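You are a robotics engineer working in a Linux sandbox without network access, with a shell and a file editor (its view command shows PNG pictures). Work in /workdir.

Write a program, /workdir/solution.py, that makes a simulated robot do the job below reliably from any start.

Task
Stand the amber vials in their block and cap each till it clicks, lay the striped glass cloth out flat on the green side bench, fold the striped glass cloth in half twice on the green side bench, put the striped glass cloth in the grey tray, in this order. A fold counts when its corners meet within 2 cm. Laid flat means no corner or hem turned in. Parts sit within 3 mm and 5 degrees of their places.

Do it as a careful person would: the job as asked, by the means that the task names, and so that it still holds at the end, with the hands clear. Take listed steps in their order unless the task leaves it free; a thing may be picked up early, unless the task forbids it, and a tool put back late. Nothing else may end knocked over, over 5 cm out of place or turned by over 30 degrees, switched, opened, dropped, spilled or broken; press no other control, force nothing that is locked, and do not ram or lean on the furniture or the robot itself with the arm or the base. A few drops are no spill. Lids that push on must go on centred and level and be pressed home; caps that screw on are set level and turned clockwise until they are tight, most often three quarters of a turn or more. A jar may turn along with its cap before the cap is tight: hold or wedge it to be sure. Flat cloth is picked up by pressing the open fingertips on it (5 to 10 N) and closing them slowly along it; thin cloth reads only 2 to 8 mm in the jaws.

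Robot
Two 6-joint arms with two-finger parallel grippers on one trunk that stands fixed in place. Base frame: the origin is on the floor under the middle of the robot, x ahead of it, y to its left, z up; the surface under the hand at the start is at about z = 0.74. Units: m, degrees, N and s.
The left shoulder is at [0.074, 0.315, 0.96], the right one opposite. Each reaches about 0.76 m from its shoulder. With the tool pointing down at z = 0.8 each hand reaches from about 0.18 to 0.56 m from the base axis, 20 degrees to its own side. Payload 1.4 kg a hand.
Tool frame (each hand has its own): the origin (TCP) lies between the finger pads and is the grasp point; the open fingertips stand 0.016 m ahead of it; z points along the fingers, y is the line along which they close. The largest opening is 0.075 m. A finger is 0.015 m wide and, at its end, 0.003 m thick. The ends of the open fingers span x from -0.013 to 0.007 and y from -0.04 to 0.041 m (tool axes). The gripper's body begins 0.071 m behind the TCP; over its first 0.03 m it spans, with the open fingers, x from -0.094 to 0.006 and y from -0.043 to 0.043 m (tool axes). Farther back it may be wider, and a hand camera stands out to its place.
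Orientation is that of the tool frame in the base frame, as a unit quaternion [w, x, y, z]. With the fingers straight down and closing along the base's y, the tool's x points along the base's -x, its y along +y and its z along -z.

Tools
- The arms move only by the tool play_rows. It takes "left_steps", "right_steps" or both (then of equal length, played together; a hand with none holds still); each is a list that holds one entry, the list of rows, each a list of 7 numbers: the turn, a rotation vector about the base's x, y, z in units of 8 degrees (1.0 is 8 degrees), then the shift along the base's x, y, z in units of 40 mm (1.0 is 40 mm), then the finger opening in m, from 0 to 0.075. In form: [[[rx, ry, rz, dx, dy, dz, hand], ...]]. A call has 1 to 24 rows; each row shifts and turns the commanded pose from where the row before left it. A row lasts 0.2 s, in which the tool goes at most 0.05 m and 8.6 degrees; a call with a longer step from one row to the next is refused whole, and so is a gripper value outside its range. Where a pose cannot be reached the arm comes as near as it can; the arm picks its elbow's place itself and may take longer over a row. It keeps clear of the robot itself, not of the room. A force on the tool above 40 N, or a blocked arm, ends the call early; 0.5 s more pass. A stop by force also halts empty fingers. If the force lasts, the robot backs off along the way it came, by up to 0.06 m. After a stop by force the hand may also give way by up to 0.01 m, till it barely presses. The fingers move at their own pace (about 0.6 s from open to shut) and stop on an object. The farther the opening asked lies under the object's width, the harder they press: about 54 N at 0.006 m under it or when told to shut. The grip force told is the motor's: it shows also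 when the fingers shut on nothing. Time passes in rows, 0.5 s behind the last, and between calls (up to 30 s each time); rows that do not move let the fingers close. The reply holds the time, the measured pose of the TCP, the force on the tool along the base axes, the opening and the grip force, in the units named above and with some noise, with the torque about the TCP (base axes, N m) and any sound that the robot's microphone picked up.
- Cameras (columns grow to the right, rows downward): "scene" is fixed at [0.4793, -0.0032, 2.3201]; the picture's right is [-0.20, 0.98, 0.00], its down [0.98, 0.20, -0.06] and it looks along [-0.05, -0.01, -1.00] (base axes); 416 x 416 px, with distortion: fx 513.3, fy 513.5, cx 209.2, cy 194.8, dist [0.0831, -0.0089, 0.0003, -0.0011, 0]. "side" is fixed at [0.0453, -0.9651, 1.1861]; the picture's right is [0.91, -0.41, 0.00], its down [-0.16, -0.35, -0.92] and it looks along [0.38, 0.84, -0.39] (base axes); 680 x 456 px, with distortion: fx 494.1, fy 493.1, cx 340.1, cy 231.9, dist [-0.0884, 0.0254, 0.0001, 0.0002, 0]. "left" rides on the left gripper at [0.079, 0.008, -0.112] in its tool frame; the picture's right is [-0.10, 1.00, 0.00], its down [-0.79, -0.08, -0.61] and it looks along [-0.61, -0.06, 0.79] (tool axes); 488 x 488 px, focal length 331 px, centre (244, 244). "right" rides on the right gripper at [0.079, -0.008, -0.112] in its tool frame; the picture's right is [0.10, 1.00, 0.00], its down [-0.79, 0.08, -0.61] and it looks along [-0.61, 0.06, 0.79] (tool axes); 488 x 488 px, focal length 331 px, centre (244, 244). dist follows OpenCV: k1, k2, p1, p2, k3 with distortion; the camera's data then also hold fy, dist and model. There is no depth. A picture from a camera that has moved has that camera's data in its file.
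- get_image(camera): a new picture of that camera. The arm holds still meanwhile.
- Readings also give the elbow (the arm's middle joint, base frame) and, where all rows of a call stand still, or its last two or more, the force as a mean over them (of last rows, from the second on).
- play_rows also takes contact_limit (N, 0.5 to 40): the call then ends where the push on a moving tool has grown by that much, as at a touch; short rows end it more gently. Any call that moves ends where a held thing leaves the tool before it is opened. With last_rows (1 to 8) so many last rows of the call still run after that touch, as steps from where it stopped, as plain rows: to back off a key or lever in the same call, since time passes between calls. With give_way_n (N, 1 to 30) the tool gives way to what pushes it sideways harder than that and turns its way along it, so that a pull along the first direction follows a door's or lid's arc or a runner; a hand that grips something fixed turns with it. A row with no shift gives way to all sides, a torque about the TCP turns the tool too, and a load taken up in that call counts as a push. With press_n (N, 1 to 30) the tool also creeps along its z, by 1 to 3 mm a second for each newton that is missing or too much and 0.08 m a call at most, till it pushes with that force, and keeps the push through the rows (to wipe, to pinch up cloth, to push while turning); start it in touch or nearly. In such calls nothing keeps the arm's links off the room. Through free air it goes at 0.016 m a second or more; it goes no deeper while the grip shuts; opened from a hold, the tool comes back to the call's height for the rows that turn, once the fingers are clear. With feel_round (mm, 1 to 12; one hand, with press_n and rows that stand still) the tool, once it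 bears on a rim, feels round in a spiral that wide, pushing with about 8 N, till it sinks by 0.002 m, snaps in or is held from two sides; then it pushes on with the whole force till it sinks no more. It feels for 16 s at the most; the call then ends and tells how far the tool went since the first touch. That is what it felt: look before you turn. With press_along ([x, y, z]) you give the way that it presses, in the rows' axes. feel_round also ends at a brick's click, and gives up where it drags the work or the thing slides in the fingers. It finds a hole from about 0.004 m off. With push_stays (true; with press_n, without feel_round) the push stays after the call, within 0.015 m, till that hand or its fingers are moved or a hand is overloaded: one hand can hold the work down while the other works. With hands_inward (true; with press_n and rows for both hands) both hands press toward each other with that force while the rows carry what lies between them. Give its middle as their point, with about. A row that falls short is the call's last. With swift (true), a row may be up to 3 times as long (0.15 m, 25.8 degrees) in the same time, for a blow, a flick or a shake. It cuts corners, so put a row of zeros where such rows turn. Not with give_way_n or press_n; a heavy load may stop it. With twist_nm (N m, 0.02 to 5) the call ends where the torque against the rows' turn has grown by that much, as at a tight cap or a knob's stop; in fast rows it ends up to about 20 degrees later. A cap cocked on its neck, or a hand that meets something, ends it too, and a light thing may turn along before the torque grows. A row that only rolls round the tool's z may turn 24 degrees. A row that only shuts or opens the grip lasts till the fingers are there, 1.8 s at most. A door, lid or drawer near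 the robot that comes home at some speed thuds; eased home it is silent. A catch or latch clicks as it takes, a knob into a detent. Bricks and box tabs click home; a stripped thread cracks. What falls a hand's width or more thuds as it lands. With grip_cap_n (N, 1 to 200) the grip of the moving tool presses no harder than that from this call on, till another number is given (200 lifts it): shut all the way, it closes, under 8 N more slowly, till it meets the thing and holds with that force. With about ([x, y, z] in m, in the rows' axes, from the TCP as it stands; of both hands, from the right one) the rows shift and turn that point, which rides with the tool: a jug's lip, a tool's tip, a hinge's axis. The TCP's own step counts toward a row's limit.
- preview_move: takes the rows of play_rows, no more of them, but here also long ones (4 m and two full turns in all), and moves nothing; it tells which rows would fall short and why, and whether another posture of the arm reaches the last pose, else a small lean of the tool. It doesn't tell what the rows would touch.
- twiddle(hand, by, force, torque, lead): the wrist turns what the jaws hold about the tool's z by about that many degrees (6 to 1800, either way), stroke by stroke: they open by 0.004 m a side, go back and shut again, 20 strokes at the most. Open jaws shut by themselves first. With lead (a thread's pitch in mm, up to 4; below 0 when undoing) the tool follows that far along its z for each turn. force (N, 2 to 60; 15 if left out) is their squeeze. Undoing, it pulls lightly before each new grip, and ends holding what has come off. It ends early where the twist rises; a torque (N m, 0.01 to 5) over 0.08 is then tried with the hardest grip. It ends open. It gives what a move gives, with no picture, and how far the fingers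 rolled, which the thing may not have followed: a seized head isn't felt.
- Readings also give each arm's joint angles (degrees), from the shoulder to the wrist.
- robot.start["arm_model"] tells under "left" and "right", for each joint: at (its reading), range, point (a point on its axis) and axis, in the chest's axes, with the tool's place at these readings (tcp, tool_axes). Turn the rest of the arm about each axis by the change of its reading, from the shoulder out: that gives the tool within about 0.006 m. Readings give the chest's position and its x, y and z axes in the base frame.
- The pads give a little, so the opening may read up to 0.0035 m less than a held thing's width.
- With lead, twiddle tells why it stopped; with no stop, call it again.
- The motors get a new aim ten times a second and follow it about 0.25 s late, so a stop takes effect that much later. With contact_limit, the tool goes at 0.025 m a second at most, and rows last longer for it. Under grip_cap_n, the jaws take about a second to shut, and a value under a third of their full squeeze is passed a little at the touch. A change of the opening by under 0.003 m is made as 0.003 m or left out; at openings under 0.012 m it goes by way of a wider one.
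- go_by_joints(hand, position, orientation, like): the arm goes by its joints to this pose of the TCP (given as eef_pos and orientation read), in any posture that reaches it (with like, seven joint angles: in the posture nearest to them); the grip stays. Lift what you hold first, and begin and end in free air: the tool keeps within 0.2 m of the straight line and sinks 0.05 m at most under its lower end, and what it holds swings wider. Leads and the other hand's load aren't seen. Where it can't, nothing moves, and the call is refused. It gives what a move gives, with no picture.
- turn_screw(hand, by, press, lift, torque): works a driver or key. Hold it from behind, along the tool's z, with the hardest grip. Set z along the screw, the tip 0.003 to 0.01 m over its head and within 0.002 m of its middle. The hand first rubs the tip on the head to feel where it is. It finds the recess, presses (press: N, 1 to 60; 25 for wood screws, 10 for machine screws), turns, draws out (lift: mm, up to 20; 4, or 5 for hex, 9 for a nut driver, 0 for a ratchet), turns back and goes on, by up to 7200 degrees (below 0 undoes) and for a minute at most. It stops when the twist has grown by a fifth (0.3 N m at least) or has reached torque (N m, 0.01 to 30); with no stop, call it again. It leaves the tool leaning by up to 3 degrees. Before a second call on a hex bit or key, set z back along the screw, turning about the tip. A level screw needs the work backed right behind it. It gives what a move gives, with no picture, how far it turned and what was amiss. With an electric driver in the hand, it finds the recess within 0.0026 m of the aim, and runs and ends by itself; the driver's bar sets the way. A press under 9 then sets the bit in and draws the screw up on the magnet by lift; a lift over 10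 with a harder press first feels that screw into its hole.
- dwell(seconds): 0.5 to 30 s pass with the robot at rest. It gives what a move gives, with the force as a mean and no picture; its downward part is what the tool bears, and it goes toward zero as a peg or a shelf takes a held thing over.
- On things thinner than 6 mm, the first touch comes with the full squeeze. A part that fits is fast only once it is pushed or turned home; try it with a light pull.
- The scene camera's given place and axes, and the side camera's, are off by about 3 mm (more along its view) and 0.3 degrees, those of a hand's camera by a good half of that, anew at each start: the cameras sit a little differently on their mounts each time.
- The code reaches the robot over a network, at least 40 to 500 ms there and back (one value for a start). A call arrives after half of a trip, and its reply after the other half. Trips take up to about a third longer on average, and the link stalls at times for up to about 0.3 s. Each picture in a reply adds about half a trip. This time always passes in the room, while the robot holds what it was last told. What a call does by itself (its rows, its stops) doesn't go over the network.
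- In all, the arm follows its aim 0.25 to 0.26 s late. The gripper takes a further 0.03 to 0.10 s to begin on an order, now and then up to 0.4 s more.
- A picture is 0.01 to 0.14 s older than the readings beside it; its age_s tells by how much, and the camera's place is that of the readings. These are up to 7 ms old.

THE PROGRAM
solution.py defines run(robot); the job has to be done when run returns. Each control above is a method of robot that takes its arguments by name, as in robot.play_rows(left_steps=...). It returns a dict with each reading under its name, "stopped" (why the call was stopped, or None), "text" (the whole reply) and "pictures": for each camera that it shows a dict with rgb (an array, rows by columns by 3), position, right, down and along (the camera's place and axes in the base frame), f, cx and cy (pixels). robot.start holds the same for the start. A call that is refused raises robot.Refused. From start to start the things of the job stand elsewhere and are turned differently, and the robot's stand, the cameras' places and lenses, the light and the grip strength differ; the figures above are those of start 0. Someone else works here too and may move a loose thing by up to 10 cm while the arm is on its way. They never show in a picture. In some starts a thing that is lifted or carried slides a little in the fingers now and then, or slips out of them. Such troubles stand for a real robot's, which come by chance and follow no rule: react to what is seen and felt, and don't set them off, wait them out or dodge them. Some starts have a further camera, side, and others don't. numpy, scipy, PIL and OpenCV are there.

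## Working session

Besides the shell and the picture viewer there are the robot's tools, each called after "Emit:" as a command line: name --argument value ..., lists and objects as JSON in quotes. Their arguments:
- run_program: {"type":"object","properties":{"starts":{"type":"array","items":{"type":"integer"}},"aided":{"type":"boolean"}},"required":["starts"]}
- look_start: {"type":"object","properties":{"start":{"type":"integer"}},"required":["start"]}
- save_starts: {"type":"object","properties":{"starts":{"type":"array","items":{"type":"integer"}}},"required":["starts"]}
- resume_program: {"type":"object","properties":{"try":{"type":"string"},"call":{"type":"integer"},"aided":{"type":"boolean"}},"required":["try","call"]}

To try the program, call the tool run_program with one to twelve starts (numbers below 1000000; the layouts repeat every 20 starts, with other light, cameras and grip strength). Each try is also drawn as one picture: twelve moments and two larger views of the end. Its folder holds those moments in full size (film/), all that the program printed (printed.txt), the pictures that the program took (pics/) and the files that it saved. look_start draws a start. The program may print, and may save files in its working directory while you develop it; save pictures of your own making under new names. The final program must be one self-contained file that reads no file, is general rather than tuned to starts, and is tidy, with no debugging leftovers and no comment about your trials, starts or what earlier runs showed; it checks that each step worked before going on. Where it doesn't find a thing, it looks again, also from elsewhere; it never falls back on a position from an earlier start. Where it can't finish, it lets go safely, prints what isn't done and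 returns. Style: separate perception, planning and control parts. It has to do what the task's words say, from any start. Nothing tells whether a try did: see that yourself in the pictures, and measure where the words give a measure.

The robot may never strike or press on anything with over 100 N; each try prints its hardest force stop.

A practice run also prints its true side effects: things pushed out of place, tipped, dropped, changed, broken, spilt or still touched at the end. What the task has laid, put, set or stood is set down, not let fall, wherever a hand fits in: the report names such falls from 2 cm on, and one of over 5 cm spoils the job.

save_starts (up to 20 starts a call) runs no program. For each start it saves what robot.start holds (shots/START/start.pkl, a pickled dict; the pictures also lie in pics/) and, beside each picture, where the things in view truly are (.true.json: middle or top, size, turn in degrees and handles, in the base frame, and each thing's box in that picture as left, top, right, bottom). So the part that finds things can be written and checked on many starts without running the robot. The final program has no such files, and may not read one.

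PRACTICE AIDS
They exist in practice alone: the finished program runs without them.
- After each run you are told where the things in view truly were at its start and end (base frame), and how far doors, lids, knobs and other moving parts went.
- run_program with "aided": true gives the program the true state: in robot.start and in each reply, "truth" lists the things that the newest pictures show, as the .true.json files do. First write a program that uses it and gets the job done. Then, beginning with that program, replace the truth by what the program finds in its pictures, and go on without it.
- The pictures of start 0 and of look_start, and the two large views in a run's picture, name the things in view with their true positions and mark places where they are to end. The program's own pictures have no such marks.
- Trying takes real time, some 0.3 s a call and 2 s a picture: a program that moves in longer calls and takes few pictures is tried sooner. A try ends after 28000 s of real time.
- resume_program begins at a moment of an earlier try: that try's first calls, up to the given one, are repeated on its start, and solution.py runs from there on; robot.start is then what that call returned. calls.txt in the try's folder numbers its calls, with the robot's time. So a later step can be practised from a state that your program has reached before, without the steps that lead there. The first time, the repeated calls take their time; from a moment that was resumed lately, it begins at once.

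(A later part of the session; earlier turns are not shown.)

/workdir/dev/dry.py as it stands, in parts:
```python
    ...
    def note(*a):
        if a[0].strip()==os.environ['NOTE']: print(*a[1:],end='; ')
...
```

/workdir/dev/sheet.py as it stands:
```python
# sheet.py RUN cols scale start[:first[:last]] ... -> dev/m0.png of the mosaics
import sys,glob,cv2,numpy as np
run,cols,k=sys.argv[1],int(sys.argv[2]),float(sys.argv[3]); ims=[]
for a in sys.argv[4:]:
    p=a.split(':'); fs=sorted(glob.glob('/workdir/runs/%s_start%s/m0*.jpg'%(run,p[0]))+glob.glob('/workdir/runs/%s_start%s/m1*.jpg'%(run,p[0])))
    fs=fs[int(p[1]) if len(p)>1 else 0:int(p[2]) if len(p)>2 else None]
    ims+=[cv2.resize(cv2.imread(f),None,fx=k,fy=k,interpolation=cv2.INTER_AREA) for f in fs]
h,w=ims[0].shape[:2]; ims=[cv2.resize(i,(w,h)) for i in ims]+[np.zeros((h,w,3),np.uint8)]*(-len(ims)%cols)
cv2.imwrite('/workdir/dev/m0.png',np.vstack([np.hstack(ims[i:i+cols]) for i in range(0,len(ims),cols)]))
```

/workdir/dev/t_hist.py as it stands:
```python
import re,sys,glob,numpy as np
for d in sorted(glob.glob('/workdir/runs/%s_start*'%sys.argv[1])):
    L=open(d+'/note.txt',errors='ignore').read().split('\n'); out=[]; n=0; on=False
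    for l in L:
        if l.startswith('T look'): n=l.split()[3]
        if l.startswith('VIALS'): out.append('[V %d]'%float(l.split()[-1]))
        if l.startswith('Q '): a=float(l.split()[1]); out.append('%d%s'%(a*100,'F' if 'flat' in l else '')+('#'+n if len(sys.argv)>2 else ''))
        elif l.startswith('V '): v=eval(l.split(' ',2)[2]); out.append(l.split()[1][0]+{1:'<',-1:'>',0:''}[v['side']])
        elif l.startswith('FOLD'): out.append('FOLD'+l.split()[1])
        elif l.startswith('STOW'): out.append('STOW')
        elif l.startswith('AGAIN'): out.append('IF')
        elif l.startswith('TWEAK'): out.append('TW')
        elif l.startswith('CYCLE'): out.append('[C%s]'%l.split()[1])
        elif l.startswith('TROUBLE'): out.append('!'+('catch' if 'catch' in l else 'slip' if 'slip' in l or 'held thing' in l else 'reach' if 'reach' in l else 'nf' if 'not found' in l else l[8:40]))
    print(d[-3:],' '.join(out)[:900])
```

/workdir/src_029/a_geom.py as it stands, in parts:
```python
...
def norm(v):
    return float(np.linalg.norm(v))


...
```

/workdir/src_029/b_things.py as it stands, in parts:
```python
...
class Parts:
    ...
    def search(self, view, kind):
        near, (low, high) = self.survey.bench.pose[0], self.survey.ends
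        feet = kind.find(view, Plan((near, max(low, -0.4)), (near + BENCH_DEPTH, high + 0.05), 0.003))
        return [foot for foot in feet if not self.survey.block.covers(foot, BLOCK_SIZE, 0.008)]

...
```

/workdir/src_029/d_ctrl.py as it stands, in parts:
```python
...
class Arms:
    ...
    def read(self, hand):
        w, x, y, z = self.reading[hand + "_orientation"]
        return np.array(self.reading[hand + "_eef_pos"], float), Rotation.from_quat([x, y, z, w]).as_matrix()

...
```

Emit:
run_program --starts '[408,410,416,418,428,430,436,438,448,450,456,458]' --aided true

```text
start 408: the program ran to its end; ended at 785 s after 425 calls; force stops 0; side effects: none; picture: runs/030_start408/film.png
truly, at the start (base frame, m): amber vial middle [0.352, 0.773, 0.766], turned 168.0 degrees; amber vial middle [0.424, 0.754, 0.766], turned 126.0 degrees; amber vial middle [0.639, 0.532, 0.766], turned -143.0 degrees; amber vial middle [0.301, 0.307, 0.766], turned -81.0 degrees; white snap cap middle [0.403, 0.313, 0.746], turned -37.0 degrees; white snap cap middle [0.514, 0.544, 0.746], turned 130.0 degrees; white snap cap middle [0.313, 0.543, 0.746], turned 125.0 degrees; white snap cap middle [0.49, 0.682, 0.746], turned 89.0 degrees; striped glass cloth middle [0.458, 0.165, 0.761], its own corners [[0.574, 0.171, 0.741], [0.547, 0.069, 0.747], [0.44, 0.181, 0.794], [0.399, 0.3, 0.741]], 26% lying open; grey tray top [0.455, -0.147, 0.744], turned -90.0 degrees; grey tray middle [0.455, -0.147, 0.755], turned -90.0 degrees; long vial block middle [0.392, 0.53, 0.751], turned -90.0 degrees
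truly, at the end (base frame, m): amber vial middle [0.352, 0.773, 0.766], turned 168.0 degrees; amber vial middle [0.424, 0.754, 0.766], turned 126.0 degrees; amber vial middle [0.639, 0.532, 0.766], turned -143.0 degrees; amber vial middle [0.301, 0.307, 0.766], turned -81.0 degrees; white snap cap middle [0.407, 0.316, 0.746], turned -26.0 degrees; white snap cap middle [0.514, 0.544, 0.746], turned 130.0 degrees; white snap cap middle [0.313, 0.543, 0.746], turned 125.0 degrees; white snap cap middle [0.49, 0.682, 0.746], turned 89.0 degrees; striped glass cloth middle [0.434, 0.034, 0.742], its own corners [[0.59, 0.276, 0.744], [0.263, 0.255, 0.752], [0.275, -0.205, 0.752], [0.587, -0.175, 0.741]], 98% lying open; green side bench top [0.492, 0.16, 0.74], turned -90.0 degrees; grey tray top [0.444, -0.451, 0.744], turned -90.0 degrees; grey tray middle [0.444, -0.451, 0.755], turned -90.0 degrees; long vial block middle [0.392, 0.53, 0.751], turned -90.0 degrees

start 410: the program ran to its end; ended at 457 s after 291 calls; force stops 1, the hardest at 40 N; side effects: none; picture: runs/030_start410/film.png
truly, at the start (base frame, m): amber vial middle [0.547, 0.601, 0.766], turned 95.0 degrees; amber vial middle [0.438, 0.768, 0.766], turned -45.0 degrees; amber vial middle [0.282, 0.803, 0.766], turned 100.0 degrees; amber vial middle [0.566, 0.736, 0.766], turned -168.0 degrees; white snap cap middle [0.317, 0.576, 0.746], turned -165.0 degrees; white snap cap middle [0.291, 0.678, 0.746], turned -72.0 degrees; white snap cap middle [0.506, 0.534, 0.746], turned -97.0 degrees; white snap cap middle [0.394, 0.395, 0.746], turned -45.0 degrees; striped glass cloth middle [0.405, 0.214, 0.762], its own corners [[0.516, 0.213, 0.741], [0.479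, 0.123, 0.741], [0.381, 0.224, 0.754], [0.354, 0.362, 0.743]], 25% lying open; green side bench top [0.492, 0.26, 0.74], turned -90.0 degrees; grey tray top [0.52, -0.15, 0.744], turned -116.0 degrees; long vial block middle [0.392, 0.63, 0.751], turned -90.0 degrees; grey tray middle [0.52, -0.15, 0.755], turned -116.0 degrees
truly, at the end (base frame, m): amber vial middle [0.547, 0.601, 0.766], turned 95.0 degrees; amber vial middle [0.438, 0.768, 0.766], turned -45.0 degrees; amber vial middle [0.282, 0.803, 0.766], turned 100.0 degrees; amber vial middle [0.566, 0.736, 0.766], turned -168.0 degrees; white snap cap middle [0.317, 0.576, 0.746], turned -165.0 degrees; white snap cap middle [0.291, 0.678, 0.746], turned -72.0 degrees; white snap cap middle [0.506, 0.534, 0.746], turned -97.0 degrees; white snap cap middle [0.394, 0.395, 0.746], turned -45.0 degrees; striped glass cloth middle [0.38, -0.16, 0.748], its own corners [[0.464, -0.045, 0.753], [0.458, -0.053, 0.754], [0.459, -0.052, 0.746], [0.464, -0.052, 0.747]], 26% lying open; green side bench top [0.492, 0.26, 0.74], turned -90.0 degrees; grey tray top [0.377, -0.151, 0.744], turned -2.0 degrees; grey tray middle [0.377, -0.151, 0.755], turned -2.0 degrees; long vial block middle [0.392, 0.63, 0.751], turned -90.0 degrees

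start 416: the program ran to its end; ended at 658 s after 458 calls; force stops 0; side effects: none; picture: runs/030_start416/film.png
truly, at the start (base frame, m): amber vial middle [0.381, 0.581, 0.766], turned 13.0 degrees; amber vial middle [0.554, 0.512, 0.766], turned 167.0 degrees; amber vial middle [0.365, 0.385, 0.766], turned 48.0 degrees; amber vial middle [0.319, 0.278, 0.766], turned 15.0 degrees; white snap cap middle [0.306, 0.455, 0.746], turned 66.0 degrees; white snap cap middle [0.335, 0.53, 0.746], turned -110.0 degrees; white snap cap middle [0.601, 0.393, 0.746], turned 14.0 degrees; white snap cap middle [0.386, 0.285, 0.746], turned 176.0 degrees; striped glass cloth middle [0.521, 0.083, 0.763], its own corners [[0.627, 0.048, 0.741], [0.546, -0.036, 0.741], [0.489, 0.108, 0.79], [0.51, 0.217, 0.743]], 24% lying open; green side bench top [0.542, 0.11, 0.74], turned -90.0 degrees; grey tray top [0.527, -0.203, 0.744], turned -96.0 degrees; long vial block middle [0.442, 0.48, 0.751], turned -90.0 degrees; grey tray middle [0.527, -0.203, 0.755], turned -96.0 degrees
truly, at the end (base frame, m): amber vial middle [0.381, 0.581, 0.766], turned 13.0 degrees; amber vial middle [0.554, 0.512, 0.766], turned 167.0 degrees; amber vial middle [0.365, 0.385, 0.766], turned 48.0 degrees; amber vial middle [0.321, 0.283, 0.766], turned 15.0 degrees; white snap cap middle [0.306, 0.455, 0.746], turned 66.0 degrees; white snap cap middle [0.335, 0.53, 0.746], turned -110.0 degrees; white snap cap middle [0.601, 0.393, 0.746], turned 14.0 degrees; white snap cap middle [0.386, 0.285, 0.746], turned 176.0 degrees; striped glass cloth middle [0.466, -0.013, 0.742], its own corners [[0.347, -0.275, 0.745], [0.669, -0.21, 0.754], [0.585, 0.234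, 0.754], [0.314, 0.148, 0.741]], 97% lying open; green side bench top [0.542, 0.11, 0.74], turned -90.0 degrees; grey tray top [0.445, -0.45, 0.744], turned -90.0 degrees; long vial block middle [0.442, 0.48, 0.751], turned -90.0 degrees; grey tray middle [0.445, -0.45, 0.755], turned -90.0 degrees

start 418: the program ran to its end; ended at 491 s after 331 calls; force stops 0; side effects: none; picture: runs/030_start418/film.png
truly, at the start (base frame, m): amber vial middle [0.415, 0.571, 0.766], turned -3.0 degrees; amber vial middle [0.334, 0.459, 0.766], turned 7.0 degrees; amber vial middle [0.418, 0.4, 0.766], turned 104.0 degrees; amber vial middle [0.485, 0.53, 0.766], turned -175.0 degrees; white snap cap middle [0.326, 0.281, 0.746], turned -18.0 degrees; white snap cap middle [0.351, 0.355, 0.746], turned 41.0 degrees; white snap cap middle [0.385, 0.458, 0.746], turned -88.0 degrees; white snap cap middle [0.616, 0.37, 0.746], turned 100.0 degrees; striped glass cloth middle [0.52, 0.01, 0.762], its own corners [[0.621, 0.027, 0.741], [0.6, -0.076, 0.746], [0.477, 0.024, 0.754], [0.429, 0.136, 0.745]], 27% lying open; green side bench top [0.592, 0.01, 0.74], turned -90.0 degrees; grey tray top [0.558, -0.298, 0.744], turned -90.0 degrees; long vial block middle [0.492, 0.38, 0.751], turned -90.0 degrees
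truly, at the end (base frame, m): amber vial middle [0.415, 0.571, 0.766], turned -3.0 degrees; amber vial middle [0.334, 0.459, 0.766], turned 7.0 degrees; amber vial middle [0.418, 0.4, 0.766], turned 104.0 degrees; amber vial middle [0.485, 0.53, 0.766], turned -175.0 degrees; white snap cap middle [0.309, 0.29, 0.746], turned -21.0 degrees; white snap cap middle [0.351, 0.355, 0.746], turned 41.0 degrees; white snap cap middle [0.385, 0.458, 0.746], turned -88.0 degrees; white snap cap middle [0.616, 0.37, 0.746], turned 100.0 degrees; striped glass cloth middle [0.399, 0.097, 0.743], its own corners [[0.474, -0.141, 0.744], [0.468, -0.141, 0.744], [0.47, 0.33, 0.768], [0.472, 0.328, 0.772]], 50% lying open; green side bench top [0.592, 0.01, 0.74], turned -90.0 degrees; grey tray top [0.48, -0.448, 0.744], turned -90.0 degrees; grey tray middle [0.48, -0.448, 0.755], turned -90.0 degrees; long vial block middle [0.492, 0.38, 0.751], turned -90.0 degrees

start 428: the program ran to its end; ended at 558 s after 321 calls; force stops 1, the hardest at 40 N; side effects: none; picture: runs/030_start428/film.png
truly, at the start (base frame, m): amber vial middle [0.352, 0.773, 0.766], turned 168.0 degrees; amber vial middle [0.424, 0.754, 0.766], turned 126.0 degrees; amber vial middle [0.639, 0.532, 0.766], turned -143.0 degrees; amber vial middle [0.301, 0.307, 0.766], turned -81.0 degrees; white snap cap middle [0.403, 0.313, 0.746], turned -37.0 degrees; white snap cap middle [0.514, 0.544, 0.746], turned 130.0 degrees; white snap cap middle [0.313, 0.543, 0.746], turned 125.0 degrees; white snap cap middle [0.49, 0.682, 0.746], turned 89.0 degrees; striped glass cloth middle [0.458, 0.165, 0.761], its own corners [[0.574, 0.171, 0.741], [0.547, 0.069, 0.747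], [0.44, 0.181, 0.794], [0.399, 0.3, 0.741]], 26% lying open; green side bench top [0.492, 0.16, 0.74], turned -90.0 degrees; grey tray top [0.455, -0.147, 0.744], turned -90.0 degrees; grey tray middle [0.455, -0.147, 0.755], turned -90.0 degrees; long vial block middle [0.392, 0.53, 0.751], turned -90.0 degrees
truly, at the end (base frame, m): amber vial middle [0.352, 0.773, 0.766], turned 168.0 degrees; amber vial middle [0.424, 0.754, 0.766], turned 126.0 degrees; amber vial middle [0.639, 0.532, 0.766], turned -143.0 degrees; amber vial middle [0.257, 0.316, 0.753], turned -114.0 degrees; white snap cap middle [0.31, 0.493, 0.746], turned 171.0 degrees; white snap cap middle [0.514, 0.544, 0.746], turned 130.0 degrees; white snap cap middle [0.313, 0.543, 0.746], turned 125.0 degrees; white snap cap middle [0.49, 0.682, 0.746], turned 89.0 degrees; striped glass cloth middle [0.378, -0.14, 0.747], its own corners [[0.461, -0.032, 0.746], [0.467, -0.03, 0.747], [0.461, -0.026, 0.754], [0.391, -0.125, 0.75]], 26% lying open; green side bench top [0.492, 0.16, 0.74], turned -90.0 degrees; grey tray top [0.377, -0.139, 0.744], turned -1.0 degrees; long vial block middle [0.392, 0.53, 0.751], turned -90.0 degrees; grey tray middle [0.377, -0.139, 0.755], turned -1.0 degrees

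start 430: the program ran to its end; ended at 687 s after 449 calls; force stops 0; side effects: none; picture: runs/030_start430/film.png
truly, at the start (base frame, m): amber vial middle [0.547, 0.601, 0.766], turned 95.0 degrees; amber vial middle [0.438, 0.768, 0.766], turned -45.0 degrees; amber vial middle [0.282, 0.803, 0.766], turned 100.0 degrees; amber vial middle [0.566, 0.736, 0.766], turned -168.0 degrees; white snap cap middle [0.317, 0.576, 0.746], turned -165.0 degrees; white snap cap middle [0.291, 0.678, 0.746], turned -72.0 degrees; white snap cap middle [0.506, 0.534, 0.746], turned -97.0 degrees; white snap cap middle [0.394, 0.395, 0.746], turned -45.0 degrees; striped glass cloth middle [0.405, 0.214, 0.762], its own corners [[0.516, 0.213, 0.741], [0.479, 0.123, 0.741], [0.381, 0.224, 0.754], [0.354, 0.362, 0.743]], 25% lying open; green side bench top [0.492, 0.26, 0.74], turned -90.0 degrees; grey tray top [0.52, -0.15, 0.744], turned -116.0 degrees; long vial block middle [0.392, 0.63, 0.751], turned -90.0 degrees; grey tray middle [0.52, -0.15, 0.755], turned -116.0 degrees
truly, at the end (base frame, m): amber vial middle [0.547, 0.601, 0.766], turned 95.0 degrees; amber vial middle [0.438, 0.768, 0.766], turned -45.0 degrees; amber vial middle [0.282, 0.803, 0.766], turned 100.0 degrees; amber vial middle [0.566, 0.736, 0.766], turned -168.0 degrees; white snap cap middle [0.317, 0.576, 0.746], turned -165.0 degrees; white snap cap middle [0.291, 0.678, 0.746], turned -72.0 degrees; white snap cap middle [0.506, 0.534, 0.746], turned -97.0 degrees; white snap cap middle [0.394, 0.395, 0.746], turned -45.0 degrees; striped glass cloth middle [0.427, 0.004, 0.743], its own corners [[0.604, 0.223, 0.746], [0.276, 0.241, 0.746], [0.29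, -0.212, 0.755], [0.564, -0.2, 0.741]], 90% lying open; green side bench top [0.492, 0.26, 0.74], turned -90.0 degrees; grey tray middle [0.441, -0.345, 0.755], turned -90.0 degrees

start 436: the program ran to its end; ended at 579 s after 318 calls; force stops 0; side effects: amber vial3 on the floor; picture: runs/030_start436/film.png
truly, at the start (base frame, m): amber vial middle [0.381, 0.581, 0.766], turned 13.0 degrees; amber vial middle [0.554, 0.512, 0.766], turned 167.0 degrees; amber vial middle [0.365, 0.385, 0.766], turned 48.0 degrees; amber vial middle [0.319, 0.278, 0.766], turned 15.0 degrees; white snap cap middle [0.306, 0.455, 0.746], turned 66.0 degrees; white snap cap middle [0.335, 0.53, 0.746], turned -110.0 degrees; white snap cap middle [0.601, 0.393, 0.746], turned 14.0 degrees; white snap cap middle [0.386, 0.285, 0.746], turned 176.0 degrees; striped glass cloth middle [0.521, 0.083, 0.763], its own corners [[0.627, 0.048, 0.741], [0.546, -0.036, 0.741], [0.489, 0.108, 0.79], [0.51, 0.217, 0.743]], 24% lying open; green side bench top [0.542, 0.11, 0.74], turned -90.0 degrees; grey tray top [0.527, -0.203, 0.744], turned -96.0 degrees; long vial block middle [0.442, 0.48, 0.751], turned -90.0 degrees; grey tray middle [0.527, -0.203, 0.755], turned -96.0 degrees
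truly, at the end (base frame, m): amber vial middle [0.381, 0.581, 0.766], turned 13.0 degrees; amber vial middle [0.554, 0.512, 0.766], turned 167.0 degrees; amber vial middle [0.367, 0.398, 0.753], turned -8.0 degrees; white snap cap middle [0.306, 0.455, 0.746], turned 66.0 degrees; white snap cap middle [0.335, 0.53, 0.746], turned -110.0 degrees; white snap cap middle [0.601, 0.393, 0.746], turned 14.0 degrees; white snap cap middle [0.355, 0.108, 0.746], turned 174.0 degrees; striped glass cloth middle [0.374, -0.163, 0.748], its own corners [[0.453, -0.032, 0.749], [0.454, -0.047, 0.748], [0.448, -0.06, 0.745], [0.451, -0.059, 0.746]], 27% lying open; green side bench top [0.542, 0.11, 0.74], turned -90.0 degrees; grey tray top [0.377, -0.15, 0.744], turned -1.0 degrees; grey tray middle [0.377, -0.15, 0.755], turned -1.0 degrees; long vial block middle [0.442, 0.48, 0.751], turned -90.0 degrees

start 438: the program ran to its end; ended at 571 s after 386 calls; force stops 0; side effects: none; picture: runs/030_start438/film.png
truly, at the start (base frame, m): amber vial middle [0.415, 0.571, 0.766], turned -3.0 degrees; amber vial middle [0.334, 0.459, 0.766], turned 7.0 degrees; amber vial middle [0.418, 0.4, 0.766], turned 104.0 degrees; amber vial middle [0.485, 0.53, 0.766], turned -175.0 degrees; white snap cap middle [0.326, 0.281, 0.746], turned -18.0 degrees; white snap cap middle [0.351, 0.355, 0.746], turned 41.0 degrees; white snap cap middle [0.385, 0.458, 0.746], turned -88.0 degrees; white snap cap middle [0.616, 0.37, 0.746], turned 100.0 degrees; striped glass cloth middle [0.52, 0.01, 0.762], its own corners [[0.621, 0.027, 0.741], [0.6, -0.076, 0.746], [0.477, 0.024, 0.754], [0.429, 0.136, 0.745]], 27% lying open; green side bench top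 [0.592, 0.01, 0.74], turned -90.0 degrees; grey tray top [0.558, -0.298, 0.744], turned -90.0 degrees; long vial block middle [0.492, 0.38, 0.751], turned -90.0 degrees
truly, at the end (base frame, m): amber vial middle [0.415, 0.571, 0.766], turned -3.0 degrees; amber vial middle [0.334, 0.459, 0.766], turned 7.0 degrees; amber vial middle [0.418, 0.4, 0.766], turned 104.0 degrees; amber vial middle [0.485, 0.53, 0.766], turned -175.0 degrees; white snap cap middle [0.308, 0.275, 0.746], turned -4.0 degrees; white snap cap middle [0.351, 0.355, 0.746], turned 41.0 degrees; white snap cap middle [0.385, 0.458, 0.746], turned -88.0 degrees; white snap cap middle [0.616, 0.37, 0.746], turned 100.0 degrees; striped glass cloth middle [0.394, 0.098, 0.743], its own corners [[0.467, -0.14, 0.741], [0.471, -0.134, 0.754], [0.465, 0.333, 0.769], [0.465, 0.33, 0.76]], 50% lying open; green side bench top [0.592, 0.01, 0.74], turned -90.0 degrees; grey tray top [0.477, -0.448, 0.744], turned -90.0 degrees; grey tray middle [0.477, -0.448, 0.755], turned -90.0 degrees

start 448: the program ran to its end; ended at 687 s after 415 calls; force stops 0; side effects: none; picture: runs/030_start448/film.png
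truly, at the start (base frame, m): amber vial middle [0.352, 0.773, 0.766], turned 168.0 degrees; amber vial middle [0.424, 0.754, 0.766], turned 126.0 degrees; amber vial middle [0.639, 0.532, 0.766], turned -143.0 degrees; amber vial middle [0.301, 0.307, 0.766], turned -81.0 degrees; white snap cap middle [0.403, 0.313, 0.746], turned -37.0 degrees; white snap cap middle [0.514, 0.544, 0.746], turned 130.0 degrees; white snap cap middle [0.313, 0.543, 0.746], turned 125.0 degrees; white snap cap middle [0.49, 0.682, 0.746], turned 89.0 degrees; striped glass cloth middle [0.458, 0.165, 0.761], its own corners [[0.574, 0.171, 0.741], [0.547, 0.069, 0.747], [0.44, 0.181, 0.794], [0.399, 0.3, 0.741]], 26% lying open; green side bench top [0.492, 0.16, 0.74], turned -90.0 degrees; grey tray top [0.455, -0.147, 0.744], turned -90.0 degrees; long vial block middle [0.392, 0.53, 0.751], turned -90.0 degrees; grey tray middle [0.455, -0.147, 0.755], turned -90.0 degrees
truly, at the end (base frame, m): amber vial middle [0.352, 0.773, 0.766], turned 168.0 degrees; amber vial middle [0.424, 0.754, 0.766], turned 126.0 degrees; amber vial middle [0.639, 0.532, 0.766], turned -143.0 degrees; amber vial middle [0.301, 0.307, 0.766], turned -81.0 degrees; white snap cap middle [0.602, 0.343, 0.746], turned -66.0 degrees; white snap cap middle [0.514, 0.544, 0.746], turned 130.0 degrees; white snap cap middle [0.313, 0.543, 0.746], turned 125.0 degrees; white snap cap middle [0.49, 0.682, 0.746], turned 89.0 degrees; striped glass cloth middle [0.434, 0.0, 0.742], its own corners [[0.284, 0.249, 0.743], [0.606, 0.212, 0.741], [0.58, -0.236, 0.759], [0.272, -0.199, 0.746]], 95% lying open; green side bench top [0.492, 0.16, 0.74], turned -90.0 degrees; grey tray top [0.435, -0.46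, 0.744], turned -91.0 degrees; grey tray middle [0.435, -0.46, 0.755], turned -91.0 degrees; long vial block middle [0.392, 0.53, 0.751], turned -90.0 degrees

start 450: the program ran to its end; ended at 672 s after 394 calls; force stops 0; side effects: none; picture: runs/030_start450/film.png
truly, at the start (base frame, m): amber vial middle [0.547, 0.601, 0.766], turned 95.0 degrees; amber vial middle [0.438, 0.768, 0.766], turned -45.0 degrees; amber vial middle [0.282, 0.803, 0.766], turned 100.0 degrees; amber vial middle [0.566, 0.736, 0.766], turned -168.0 degrees; white snap cap middle [0.317, 0.576, 0.746], turned -165.0 degrees; white snap cap middle [0.291, 0.678, 0.746], turned -72.0 degrees; white snap cap middle [0.506, 0.534, 0.746], turned -97.0 degrees; white snap cap middle [0.394, 0.395, 0.746], turned -45.0 degrees; striped glass cloth middle [0.405, 0.214, 0.762], its own corners [[0.516, 0.213, 0.741], [0.479, 0.123, 0.741], [0.381, 0.224, 0.754], [0.354, 0.362, 0.743]], 25% lying open; green side bench top [0.492, 0.26, 0.74], turned -90.0 degrees; grey tray top [0.52, -0.15, 0.744], turned -116.0 degrees; long vial block middle [0.392, 0.63, 0.751], turned -90.0 degrees; grey tray middle [0.52, -0.15, 0.755], turned -116.0 degrees
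truly, at the end (base frame, m): amber vial middle [0.547, 0.601, 0.766], turned 95.0 degrees; amber vial middle [0.438, 0.768, 0.766], turned -45.0 degrees; amber vial middle [0.282, 0.803, 0.766], turned 100.0 degrees; amber vial middle [0.566, 0.736, 0.766], turned -168.0 degrees; white snap cap middle [0.317, 0.576, 0.746], turned -165.0 degrees; white snap cap middle [0.291, 0.678, 0.746], turned -72.0 degrees; white snap cap middle [0.506, 0.534, 0.746], turned -97.0 degrees; white snap cap middle [0.394, 0.395, 0.746], turned -45.0 degrees; striped glass cloth middle [0.481, 0.045, 0.742], its own corners [[0.347, -0.207, 0.741], [0.594, -0.133, 0.758], [0.625, 0.293, 0.746], [0.302, 0.266, 0.744]], 93% lying open; green side bench top [0.492, 0.26, 0.74], turned -90.0 degrees; grey tray top [0.445, -0.348, 0.744], turned -88.0 degrees; grey tray middle [0.445, -0.348, 0.755], turned -88.0 degrees

start 456: the program ran to its end; ended at 744 s after 500 calls; force stops 0; side effects: none; picture: runs/030_start456/film.png
truly, at the start (base frame, m): amber vial middle [0.381, 0.581, 0.766], turned 13.0 degrees; amber vial middle [0.554, 0.512, 0.766], turned 167.0 degrees; amber vial middle [0.365, 0.385, 0.766], turned 48.0 degrees; amber vial middle [0.319, 0.278, 0.766], turned 15.0 degrees; white snap cap middle [0.306, 0.455, 0.746], turned 66.0 degrees; white snap cap middle [0.335, 0.53, 0.746], turned -110.0 degrees; white snap cap middle [0.601, 0.393, 0.746], turned 14.0 degrees; white snap cap middle [0.386, 0.285, 0.746], turned 176.0 degrees; striped glass cloth middle [0.521, 0.083, 0.763], its own corners [[0.627, 0.048, 0.741], [0.546, -0.036, 0.741], [0.489, 0.108, 0.79], [0.51, 0.217, 0.743]], 24% lying open; green side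 bench top [0.542, 0.11, 0.74], turned -90.0 degrees; grey tray top [0.527, -0.203, 0.744], turned -96.0 degrees; long vial block middle [0.442, 0.48, 0.751], turned -90.0 degrees; grey tray middle [0.527, -0.203, 0.755], turned -96.0 degrees
truly, at the end (base frame, m): amber vial middle [0.381, 0.581, 0.766], turned 13.0 degrees; amber vial middle [0.554, 0.512, 0.766], turned 167.0 degrees; amber vial middle [0.365, 0.385, 0.766], turned 48.0 degrees; amber vial middle [0.291, 0.324, 0.753], turned 158.0 degrees; white snap cap middle [0.306, 0.455, 0.746], turned 66.0 degrees; white snap cap middle [0.335, 0.53, 0.746], turned -110.0 degrees; white snap cap middle [0.601, 0.393, 0.746], turned 14.0 degrees; white snap cap middle [0.386, 0.285, 0.746], turned 176.0 degrees; striped glass cloth middle [0.444, 0.033, 0.742], its own corners [[0.274, -0.199, 0.746], [0.601, -0.199, 0.754], [0.605, 0.261, 0.755], [0.288, 0.262, 0.742]], 97% lying open; green side bench top [0.542, 0.11, 0.74], turned -90.0 degrees; grey tray top [0.451, -0.447, 0.744], turned -90.0 degrees; long vial block middle [0.442, 0.48, 0.751], turned -90.0 degrees; grey tray middle [0.451, -0.447, 0.755], turned -90.0 degrees

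start 458: the program ran to its end; ended at 564 s after 328 calls; force stops 0; side effects: none; picture: runs/030_start458/film.png
truly, at the start (base frame, m): amber vial middle [0.415, 0.571, 0.766], turned -3.0 degrees; amber vial middle [0.334, 0.459, 0.766], turned 7.0 degrees; amber vial middle [0.418, 0.4, 0.766], turned 104.0 degrees; amber vial middle [0.485, 0.53, 0.766], turned -175.0 degrees; white snap cap middle [0.326, 0.281, 0.746], turned -18.0 degrees; white snap cap middle [0.351, 0.355, 0.746], turned 41.0 degrees; white snap cap middle [0.385, 0.458, 0.746], turned -88.0 degrees; white snap cap middle [0.616, 0.37, 0.746], turned 100.0 degrees; striped glass cloth middle [0.52, 0.01, 0.762], its own corners [[0.621, 0.027, 0.741], [0.6, -0.076, 0.746], [0.477, 0.024, 0.754], [0.429, 0.136, 0.745]], 27% lying open; green side bench top [0.592, 0.01, 0.74], turned -90.0 degrees; grey tray top [0.558, -0.298, 0.744], turned -90.0 degrees; long vial block middle [0.492, 0.38, 0.751], turned -90.0 degrees
truly, at the end (base frame, m): amber vial middle [0.415, 0.571, 0.766], turned -3.0 degrees; amber vial middle [0.334, 0.459, 0.766], turned 7.0 degrees; amber vial middle [0.418, 0.4, 0.766], turned 104.0 degrees; amber vial middle [0.485, 0.53, 0.766], turned -175.0 degrees; white snap cap middle [0.306, 0.293, 0.746], turned -11.0 degrees; white snap cap middle [0.351, 0.355, 0.746], turned 41.0 degrees; white snap cap middle [0.385, 0.458, 0.746], turned -88.0 degrees; white snap cap middle [0.616, 0.37, 0.746], turned 100.0 degrees; striped glass cloth middle [0.395, 0.094, 0.743], its own corners [[0.47, -0.143, 0.75], [0.468, -0.145, 0.746], [0.465, 0.327, 0.757], [0.466, 0.323, 0.766]], 49% lying open; green side bench top [0.592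, 0.01, 0.74], turned -90.0 degrees; grey tray top [0.476, -0.447, 0.744], turned -89.0 degrees; grey tray middle [0.476, -0.447, 0.755], turned -89.0 degrees; long vial block middle [0.492, 0.38, 0.751], turned -90.0 degrees
```

```bash
cd /workdir; cat > dev/t_ser.py <<'E'
import re,sys,glob,numpy as np
def C(l): return np.array(eval(re.search(r'\[\[.*\]\]',l).group(0)),float)
for d in sorted(glob.glob('/workdir/runs/%s_start*'%sys.argv[1])):
    L=open(d+'/note.txt',errors='ignore').read().split('\n'); out=None
    for l in L+['T look']:
        if l.startswith(('SERIES','T look')) and out: print(d[-3:],' '.join(out)); out=None
        if l.startswith('SERIES'): p=l.split(); k=int(p[2]); out=['q%s c%s %s sp%s h%s'%tuple(p[1:6])]; c0=None
        elif out and l.startswith('T close') and '[[' in l:
            c=C(l)
            if c0 is None: c0=c; out.append('#'+l.split()[3]); u=c[k]-c[k^2]; u[2]=0; u/=np.linalg.norm(u)
            out.append('| %s z%d out%+d'%(l.split()[1][6:],c[k,2]-741,(c[k]-c0[k])@u))
        elif out and l.startswith('  skim'): out.append('(%s)'%' '.join(l.split()[1:3]))
        elif out and l.startswith('TROUBLE'): out.append('!')
E
python3 dev/t_ser.py 030; python3 dev/t_hist.py 030 | cut -c1-420
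```

```text
408 q0 c1 m0.88 sp0.026 h0.007 #248 | before z15 out+0 (6.7 7.1) | 5/2/0 z12 out+5 (7.0 6.7) | 20/20/0 z11 out+6 (7.5 7.7) | 7/4/7 z10 out+7 (6.6 7.9) | 7/4/16 z8 out+12
408 q0 c1 m0.83 sp0.036 h0.004 #332 | before z10 out+0 (4.4 5.4) | 5/2/0 z10 out+2 (4.5 4.4) | 20/20/0 z10 out+3 (3.3 4.7) | 7/4/7 z10 out+5 (4.0 4.5) | 7/4/16 z10 out+10
408 q1 c2 m0.94 sp0.026 h0.004 #383 | before z9 out+0 (3.6 4.7) | 5/2/0 z7 out+1 (3.7 4.6) | 7/4/12 z12 out+3 (4.0 4.9) | 20/20/0 z11 out+5
416 q1 c0 m0.87 sp0.036 h0.004 #203 | before z8 out+0 (3.2 5.2) | 5/2/0 z4 out+1 (3.6 4.0) | 20/20/0 z4 out+1 (3.9 4.7) | 7/4/7 z5 out+2 (3.3 4.9) | 7/4/16 z7 out+5
416 q2 c1 m0.95 sp0.026 h0.004 #250 | before z12 out+0 (3.6 3.4) | 5/2/0 z12 out+2 (3.7 2.8) | 7/4/12 z14 out+24 (4.5 3.7) | 20/20/0 z14 out+26
416 q1 c0 m0.90 sp0.036 h0.004 #319 | before z6 out+0 (4.5 5.7) | 5/2/0 z6 out+0 (3.4 5.8) | 7/4/12 z4 out+7 (4.3 5.5) | 20/20/0 z3 out+8
416 q2 c1 m0.94 sp0.036 h0.004 #357 | before z13 out+0 (4.9 3.8) | 5/2/0 z13 out+13 (3.4 4.6) | 7/4/12 z13 out+16 (3.7 3.8) | 20/20/0 z13 out+19
416 q3 c2 m0.31 sp0.036 h0.004 #398 | before z14 out+0 (2.9 4.9) | 5/2/0 z14 out+0 (3.0 3.8) | 20/20/0 z13 out+1 (4.0 2.1) | 7/4/7 z13 out+1 (3.1 2.9) | 7/4/16 z13 out+4
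418 q0 c2 m0.92 sp0.036 h0.004 #179 | before z8 out+0 (3.4 3.9) | 5/2/0 z5 out+21 (2.7 4.1) | 7/4/12 z7 out+23 (3.3 4.1) | 20/20/0 z6 out+27
418 q3 c3 m0.80 sp0.036 h0.004 #217 | before z10 out+0 (5.0 4.8) | 5/2/0 z10 out+0 (5.0 4.0) | 20/20/0 z10 out+1 (2.3 6.0) | 7/4/7 z10 out+0 (7.8 7.9) | 7/4/16 z11 out+0
428 q2 c2 m0.93 sp0.026 h0.007 #127 | before z6 out+0 (6.8 10.1) | 5/2/0 z4 out+0 (6.9 9.7) | 7/4/12 z3 out+1 (7.6 8.5) | 20/20/0 z2 out+2
430 q0 c1 m0.87 sp0.026 h0.007 #176 | before z7 out+0 (6.5 7.3) | 5/2/0 z6 out+0 (6.8 8.9) | 7/4/12 z6 out+3 (7.4 8.4) | 20/20/0 z6 out+4
430 q1 c2 m0.83 sp0.036 h0.007 #214 | before z17 out+0 (6.5 8.6) | 5/2/0 z14 out+3 (6.9 6.5) | 7/4/12 z16 out+4 (7.6 8.4) | 20/20/0 z16 out+7
430 q0 c1 m0.95 sp0.036 h0.004 #281 | before z8 out+0 (3.5 6.2) | 5/2/0 z6 out+1 (5.2 4.3) | 20/20/0 z6 out+1 (3.9 5.1) | 7/4/7 z5 out+2 (4.3 4.6) | 7/4/16 z5 out+7
430 q1 c2 m0.86 sp0.036 h0.004 #331 | before z15 out+0 (4.9 4.7) | 5/2/0 z13 out+5 (4.3 5.7) | 7/4/12 z13 out+5 (4.9 5.6) | 20/20/0 z13 out+9
430 q1 c2 m0.11 sp0.036 h0.004 #404 | before z17 out+0 (6.3 5.3) | 5/2/0 z16 out+30 (3.6 6.3) | 7/4/12 z14 out+73 (3.2 5.8) | 20/20/0 z14 out+74
436 q0 c2 m0.94 sp0.036 h0.004 #157 | before z6 out+0 (3.6 4.2) | 5/2/0 z5 out+0 (4.1 4.3) | 20/20/0 z4 out+1 (3.5 4.4) | 7/4/7 z3 out+0 (3.9 3.8) | 7/4/16 z4 out+4
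438 q3 c2 m0.93 sp0.036 h0.007 #213 | before z16 out+0 (7.5 6.3) | 5/2/0 z13 out+3 (7.3 5.9) | 7/4/12 z12 out+6 (6.2 6.7) | 20/20/0 z12 out+6
438 q1 c0 m0.74 sp0.036 h0.007 #279 | before z13 out+0 (6.5 6.8) | 5/2/0 z11 out+7 (6.8 7.1) | 7/4/12 z12 out+7 (6.8 7.1) | 20/20/0 z11 out+9
438 q3 c2 m0.96 sp0.036 h0.007 #317 | before z11 out+0 (6.6 7.5) | 5/2/0 z11 out+0 (6.7 6.2) | 7/4/12 z13 out+2 (6.9 6.1) | 20/20/0 z12 out+3
448 q0 c0 m0.93 sp0.036 h0.004 #248 | before z6 out+0 (4.2 4.8) | 5/2/0 z5 out+1 (4.3 5.3) | 20/20/0 z4 out+1 (3.4 4.5) | 7/4/7 z4 out+3 (4.1 5.1) | 7/4/16 z2 out+6
448 q1 c3 m0.45 sp0.036 h0.004 #296 | before z7 out+0 (4.2 5.6) | 5/2/0 z6 out+20 (4.2 5.2) | 20/20/0 z6 out+20 (3.6 5.6) | 7/4/7 z5 out+21 (4.2 4.7) | 7/4/16 z5 out+25
448 q2 c2 m0.92 sp0.036 h0.004 #345 | before z7 out+0 (3.6 4.8) | 5/2/0 z10 out+0 (2.5 4.8) | 7/4/12 z8 out+0 (2.1 4.3) | 20/20/0 z8 out+1
450 q0 c2 m0.91 sp0.026 h0.004 #165 | before z7 out+0 (5.0 4.7) | 5/2/0 z5 out+1 (3.6 5.9) | 20/20/0 z4 out+2 (4.8 3.7) | 7/4/7 z5 out+1 (3.8 4.5) | 7/4/16 z7 out+5
450 q1 c1 m-0.08 sp0.026 h0.007 #213 | before z6 out+0 (7.0 6.1) | 5/2/0 z5 out+1 (7.0 7.1) | 20/20/0 z4 out+2 (6.2 7.9) | 7/4/7 z4 out+2 (6.9 6.6) | 7/4/16 z3 out+3
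450 q0 c2 m0.95 sp0.026 h0.004 #296 | before z7 out+0 (5.0 4.5) | 5/2/0 z6 out+1 (4.6 3.7) | 7/4/12 z4 out+1 (5.4 5.1) | 20/20/0 z4 out+2
456 q1 c0 m0.82 sp0.026 h0.004 #358 | before z9 out+0 (4.3 4.7) | 5/2/0 z5 out+1 (3.8 4.7) | 20/20/0 z5 out+1 (4.0 4.8) | 7/4/7 z6 out+0 (4.1 5.4) | 7/4/16 z4 out+4
456 q2 c1 m0.77 sp0.026 h0.004 #407 | before z14 out+0 (4.3 5.8) | 5/2/0 z12 out+4 (4.0 5.4) | 7/4/12 z13 out+8 (4.0 3.5) | 20/20/0 z13 out+9
456 q3 c2 m0.88 sp0.036 h0.007 #447 | before z18 out+0 (7.7 7.9) | 5/2/0 z16 out+3 (7.7 7.6) | 20/20/0 z15 out+4 (6.7 6.2) | 7/4/7 z15 out+6 (7.0 7.7) | 7/4/16 z14 out+11
458 q2 c0 m0.40 sp0.026 h0.007 #184 | before z18 out+0 (5.8 5.6) | 5/2/0 z11 out+0 (8.5 6.8) | 20/20/0 z11 out+1 (5.2 6.7) | 7/4/7 z9 out+1 (9.2 9.0) | 7/4/16 z7 out+3
458 q3 c3 m0.00 sp0.036 h0.004 #242 | before z20 out+0 (3.2 2.3) | 5/2/0 z15 out+27 (3.5 2.7) | 20/20/0 z15 out+31 (2.3 4.8) | 7/4/7 z12 out+29 (3.7 3.1) | 7/4/16 z4 out+34
408 [C42.5] 26 h 36 e< 51 e> 85 e> 98 e> 98 e> 86 e> 99 100 e< 99 99
410 [C32.5] 25 h 41 p 55 e> 82 e< 92 e> 98 FOLD1 49 FOLD2 26 IF 26 STOW 27
416 [C28.9] 24 h 35 p 35 e> 93 e< 96 e< 86 e< 96 99 e> !slip 97 98
418 [C28.0] 26 h 33 p 57 e> !catch 56 e> 79 e< 98 100 e> 99 FOLD1 49
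428 [C39.8] 26 h 52 p 55 e> 97 98 e< 100F FOLD1 49 FOLD2 26 IF 26 STOW 26
430 [C34.8] 25 h !slip 26 h 26 p 53 e> 89 e< 96 98 e< !catch 95 98 e> 89 89
436 [C41.9] 24 h 32 p 54 e> 81 e< 98F 98F FOLD1 50 FOLD2 27 IF 27 STOW 28
438 [C29.4] 26 h 32 p 51 e> 78 e< 86 e< 86 e< 98 98 e< !catch 94 97F FOLD1 50
448 [C38.2] 26 h 47 e< !catch 47 e< 72 e> 31 p 52 e> 92 e< 98 99 e> !catch 96
450 [C38.8] 25 h 38 p 54 e> 92 e< 95 97 e> 96 96 e> 83 e> 94
456 [C31.1] 24 h 36 p 56 e> 71 e< 98 e< 98 e< 96 e< 84 e> 83 p 56 e> !catch 56 e> 81 e< 97 98
458 [C39.6] 26 h 34 e> 62 e> 65 e< 54 e> 96 98F FOLD1 49
```

```bash
cd /workdir; for t in "FOLD 1" "FOLD 2" AGAIN STOW; do echo "== $t"; python3 dev/t_f2.py 030 "$t" | cut -c1-200; done; grep -c "'flip': True" runs/030_start*/note.txt | tr '\n' ' '; grep -h "CRASH\|TROUBLE" runs/030_start*/note.txt | sort | uniq -c; python3 dev/sheet.py 030 7 0.4 408 416:3:14 456:2:16
```

```text
== FOLD 1
410 #204 FOLD 1   [[2.2, 2.2]] 0-1:[4,-4,2] 3-2:[6,0,1] len [474, 470] before [329, 325, 470, 469]
418 #331 FOLD 1   [[2.0, 2.2]] 0-1:[6,0,0] 3-2:[2,-2,4] len [469, 471] before [333, 328, 466, 473]
428 #222 FOLD 1   [[2.1, 2.2]] 0-1:[-2,-4,-1] 3-2:[-4,0,-4] len [472, 476] before [333, 327, 470, 475]
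436 #234 FOLD 1   [[2.0, 2.0]] 0-1:[6,-2,1] 3-2:[5,-2,4] len [475, 475] before [327, 329, 463, 464]
438 #386 FOLD 1   [[2.1, 2.2]] 0-1:[-4,-6,-13] 3-2:[0,-3,-9] len [470, 467] before [328, 323, 456, 467]
458 #328 FOLD 1   [[2.0, 2.0]] 0-1:[2,2,4] 3-2:[1,-4,9] len [466, 472] before [327, 331, 456, 471]
== FOLD 2
410 #228 FOLD 2 apex 0.12 bias 0.016  [[3.7]]
      before 0-1:[4,-4,2] 3-2:[6,0,1] | up 
      after  0-1:[8,7,-5] 3-2:[6,-1,1] 0-3:[-1,17,6] 1-2:[-3,9,12]
428 #251 FOLD 2 apex 0.12 bias 0.016  [[2.9]]
      before 0-1:[-2,-4,-1] 3-2:[-4,0,-4] | up 
      after  0-1:[-5,-2,-1] 3-2:[-72,-98,-6] 0-3:[72,90,-8] 1-2:[5,-6,-13]
436 #265 FOLD 2 apex 0.12 bias 0.016  [[5.4]]
      before 0-1:[6,-2,1] 3-2:[5,-2,4] | up 
      after  0-1:[5,6,-2] 3-2:[4,-1,0] 0-3:[-2,31,2] 1-2:[-3,24,4]
== AGAIN
410 #254 AGAIN iron 8  []
      before 0-1:[8,7,-5] 3-2:[6,-1,1] 0-3:[-1,17,6] 1-2:[-3,9,12] | up 
      after  0-1:[9,6,-2] 3-2:[7,0,1] 0-3:[-1,17,3] 1-2:[-3,11,6]
428 #277 AGAIN iron 20  []
      before 0-1:[-5,-2,-1] 3-2:[-72,-98,-6] 0-3:[72,90,-8] 1-2:[5,-6,-13] | up 
      after  0-1:[-5,-3,-1] 3-2:[-67,-101,-2] 0-3:[67,91,-6] 1-2:[5,-7,-7]
436 #283 AGAIN iron 8  []
      before 0-1:[5,6,-2] 3-2:[4,-1,0] 0-3:[-2,31,2] 1-2:[-3,24,4] | up 
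      after  0-1:[5,6,-2] 3-2:[5,-1,0] 0-3:[-2,31,2] 1-2:[-2,24,4]
== STOW
410 #291 STOW   [[3.7]]
      before 0-1:[9,6,-2] 3-2:[7,0,1] 0-3:[-1,17,3] 1-2:[-3,11,6] | up 
      after  0-1:[6,8,-1] 3-2:[5,0,1] 0-3:[0,7,6] 1-2:[-1,-1,8]
428 #321 STOW   [[2.7]]
      before 0-1:[-5,-3,-1] 3-2:[-67,-101,-2] 0-3:[67,91,-6] 1-2:[5,-7,-7] | up 
      after  0-1:[-6,-2,-1] 3-2:[-70,-99,-4] 0-3:[70,93,-4] 1-2:[6,-4,-7]
436 #318 STOW   [[3.1]]
      before 0-1:[5,6,-2] 3-2:[5,-1,0] 0-3:[-2,31,2] 1-2:[-2,24,4] | up 
      after  0-1:[-1,15,1] 3-2:[3,1,1] 0-3:[2,27,3] 1-2:[6,13,3]
runs/030_start408/note.txt:1 runs/030_start410/note.txt:0 runs/030_start416/note.txt:1 runs/030_start418/note.txt:0 runs/030_start428/note.txt:0 runs/030_start430/note.txt:0 runs/030_start436/note.txt:0 runs/030_start438/note.txt:0 runs/030_start448/note.txt:0 runs/030_start450/note.txt:1 runs/030_start456/note.txt:1 runs/030_start458/note.txt:0       6 TROUBLE the fingers did not catch the cloth
      1 TROUBLE the hands were stopped: stopped in row 2 (left hand): the held thing left the tool; the commanded pose is now the measured one
      1 TROUBLE the hands were stopped: stopped in row 4 (right hand): the held thing left the tool; the commanded pose is now the measured one
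```

View /workdir/dev/m0.png

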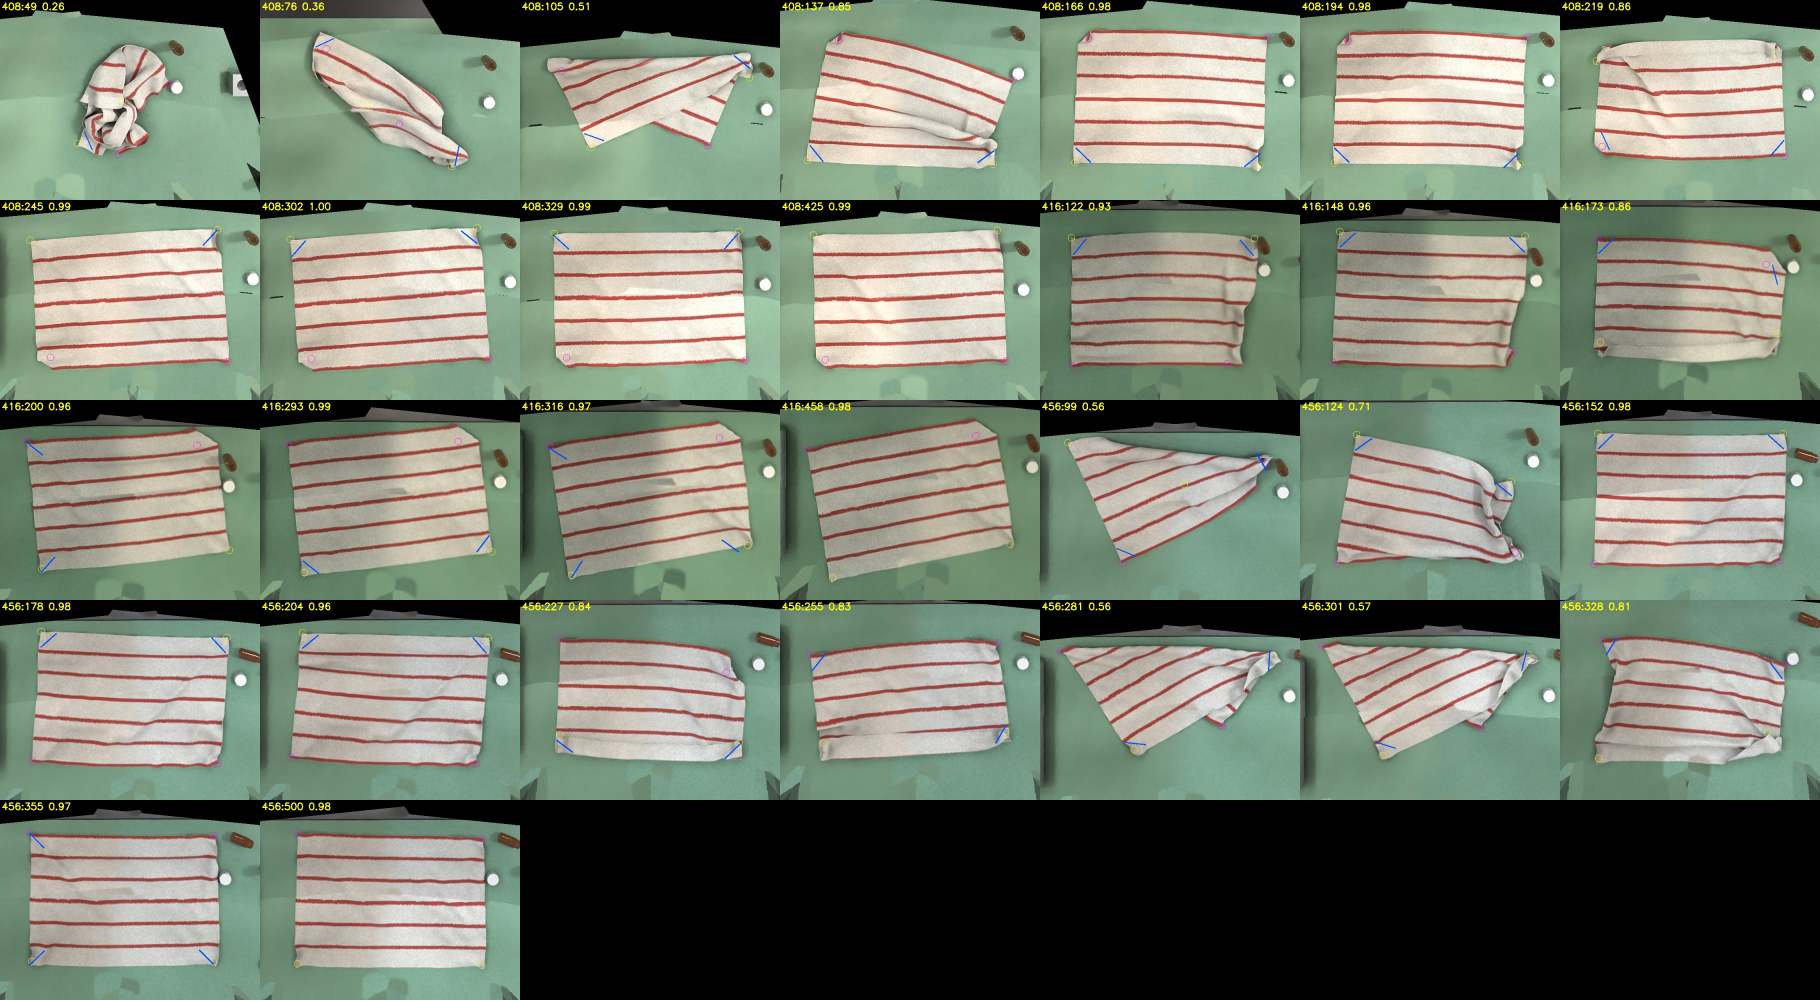

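```bash
cd /workdir; python3 dev/z3.py 030 12 1.0 75 3 408:0:6 410:0:6 416:0:6 418:0:6 428:0:6 430:1:7 436:0:6 438:0:6 448:1:7 450:0:6 456:0:6 458:0:6; cp dev/m0.png dev/m1.png;  python3 dev/z3.py 030 12 1.0 75 1 408:0:6 410:0:6 416:0:6 418:0:6 428:0:6 430:1:7 436:0:6 438:0:6 448:1:7 450:0:6 456:0:6 458:0:6
```

```text
(no output)
```

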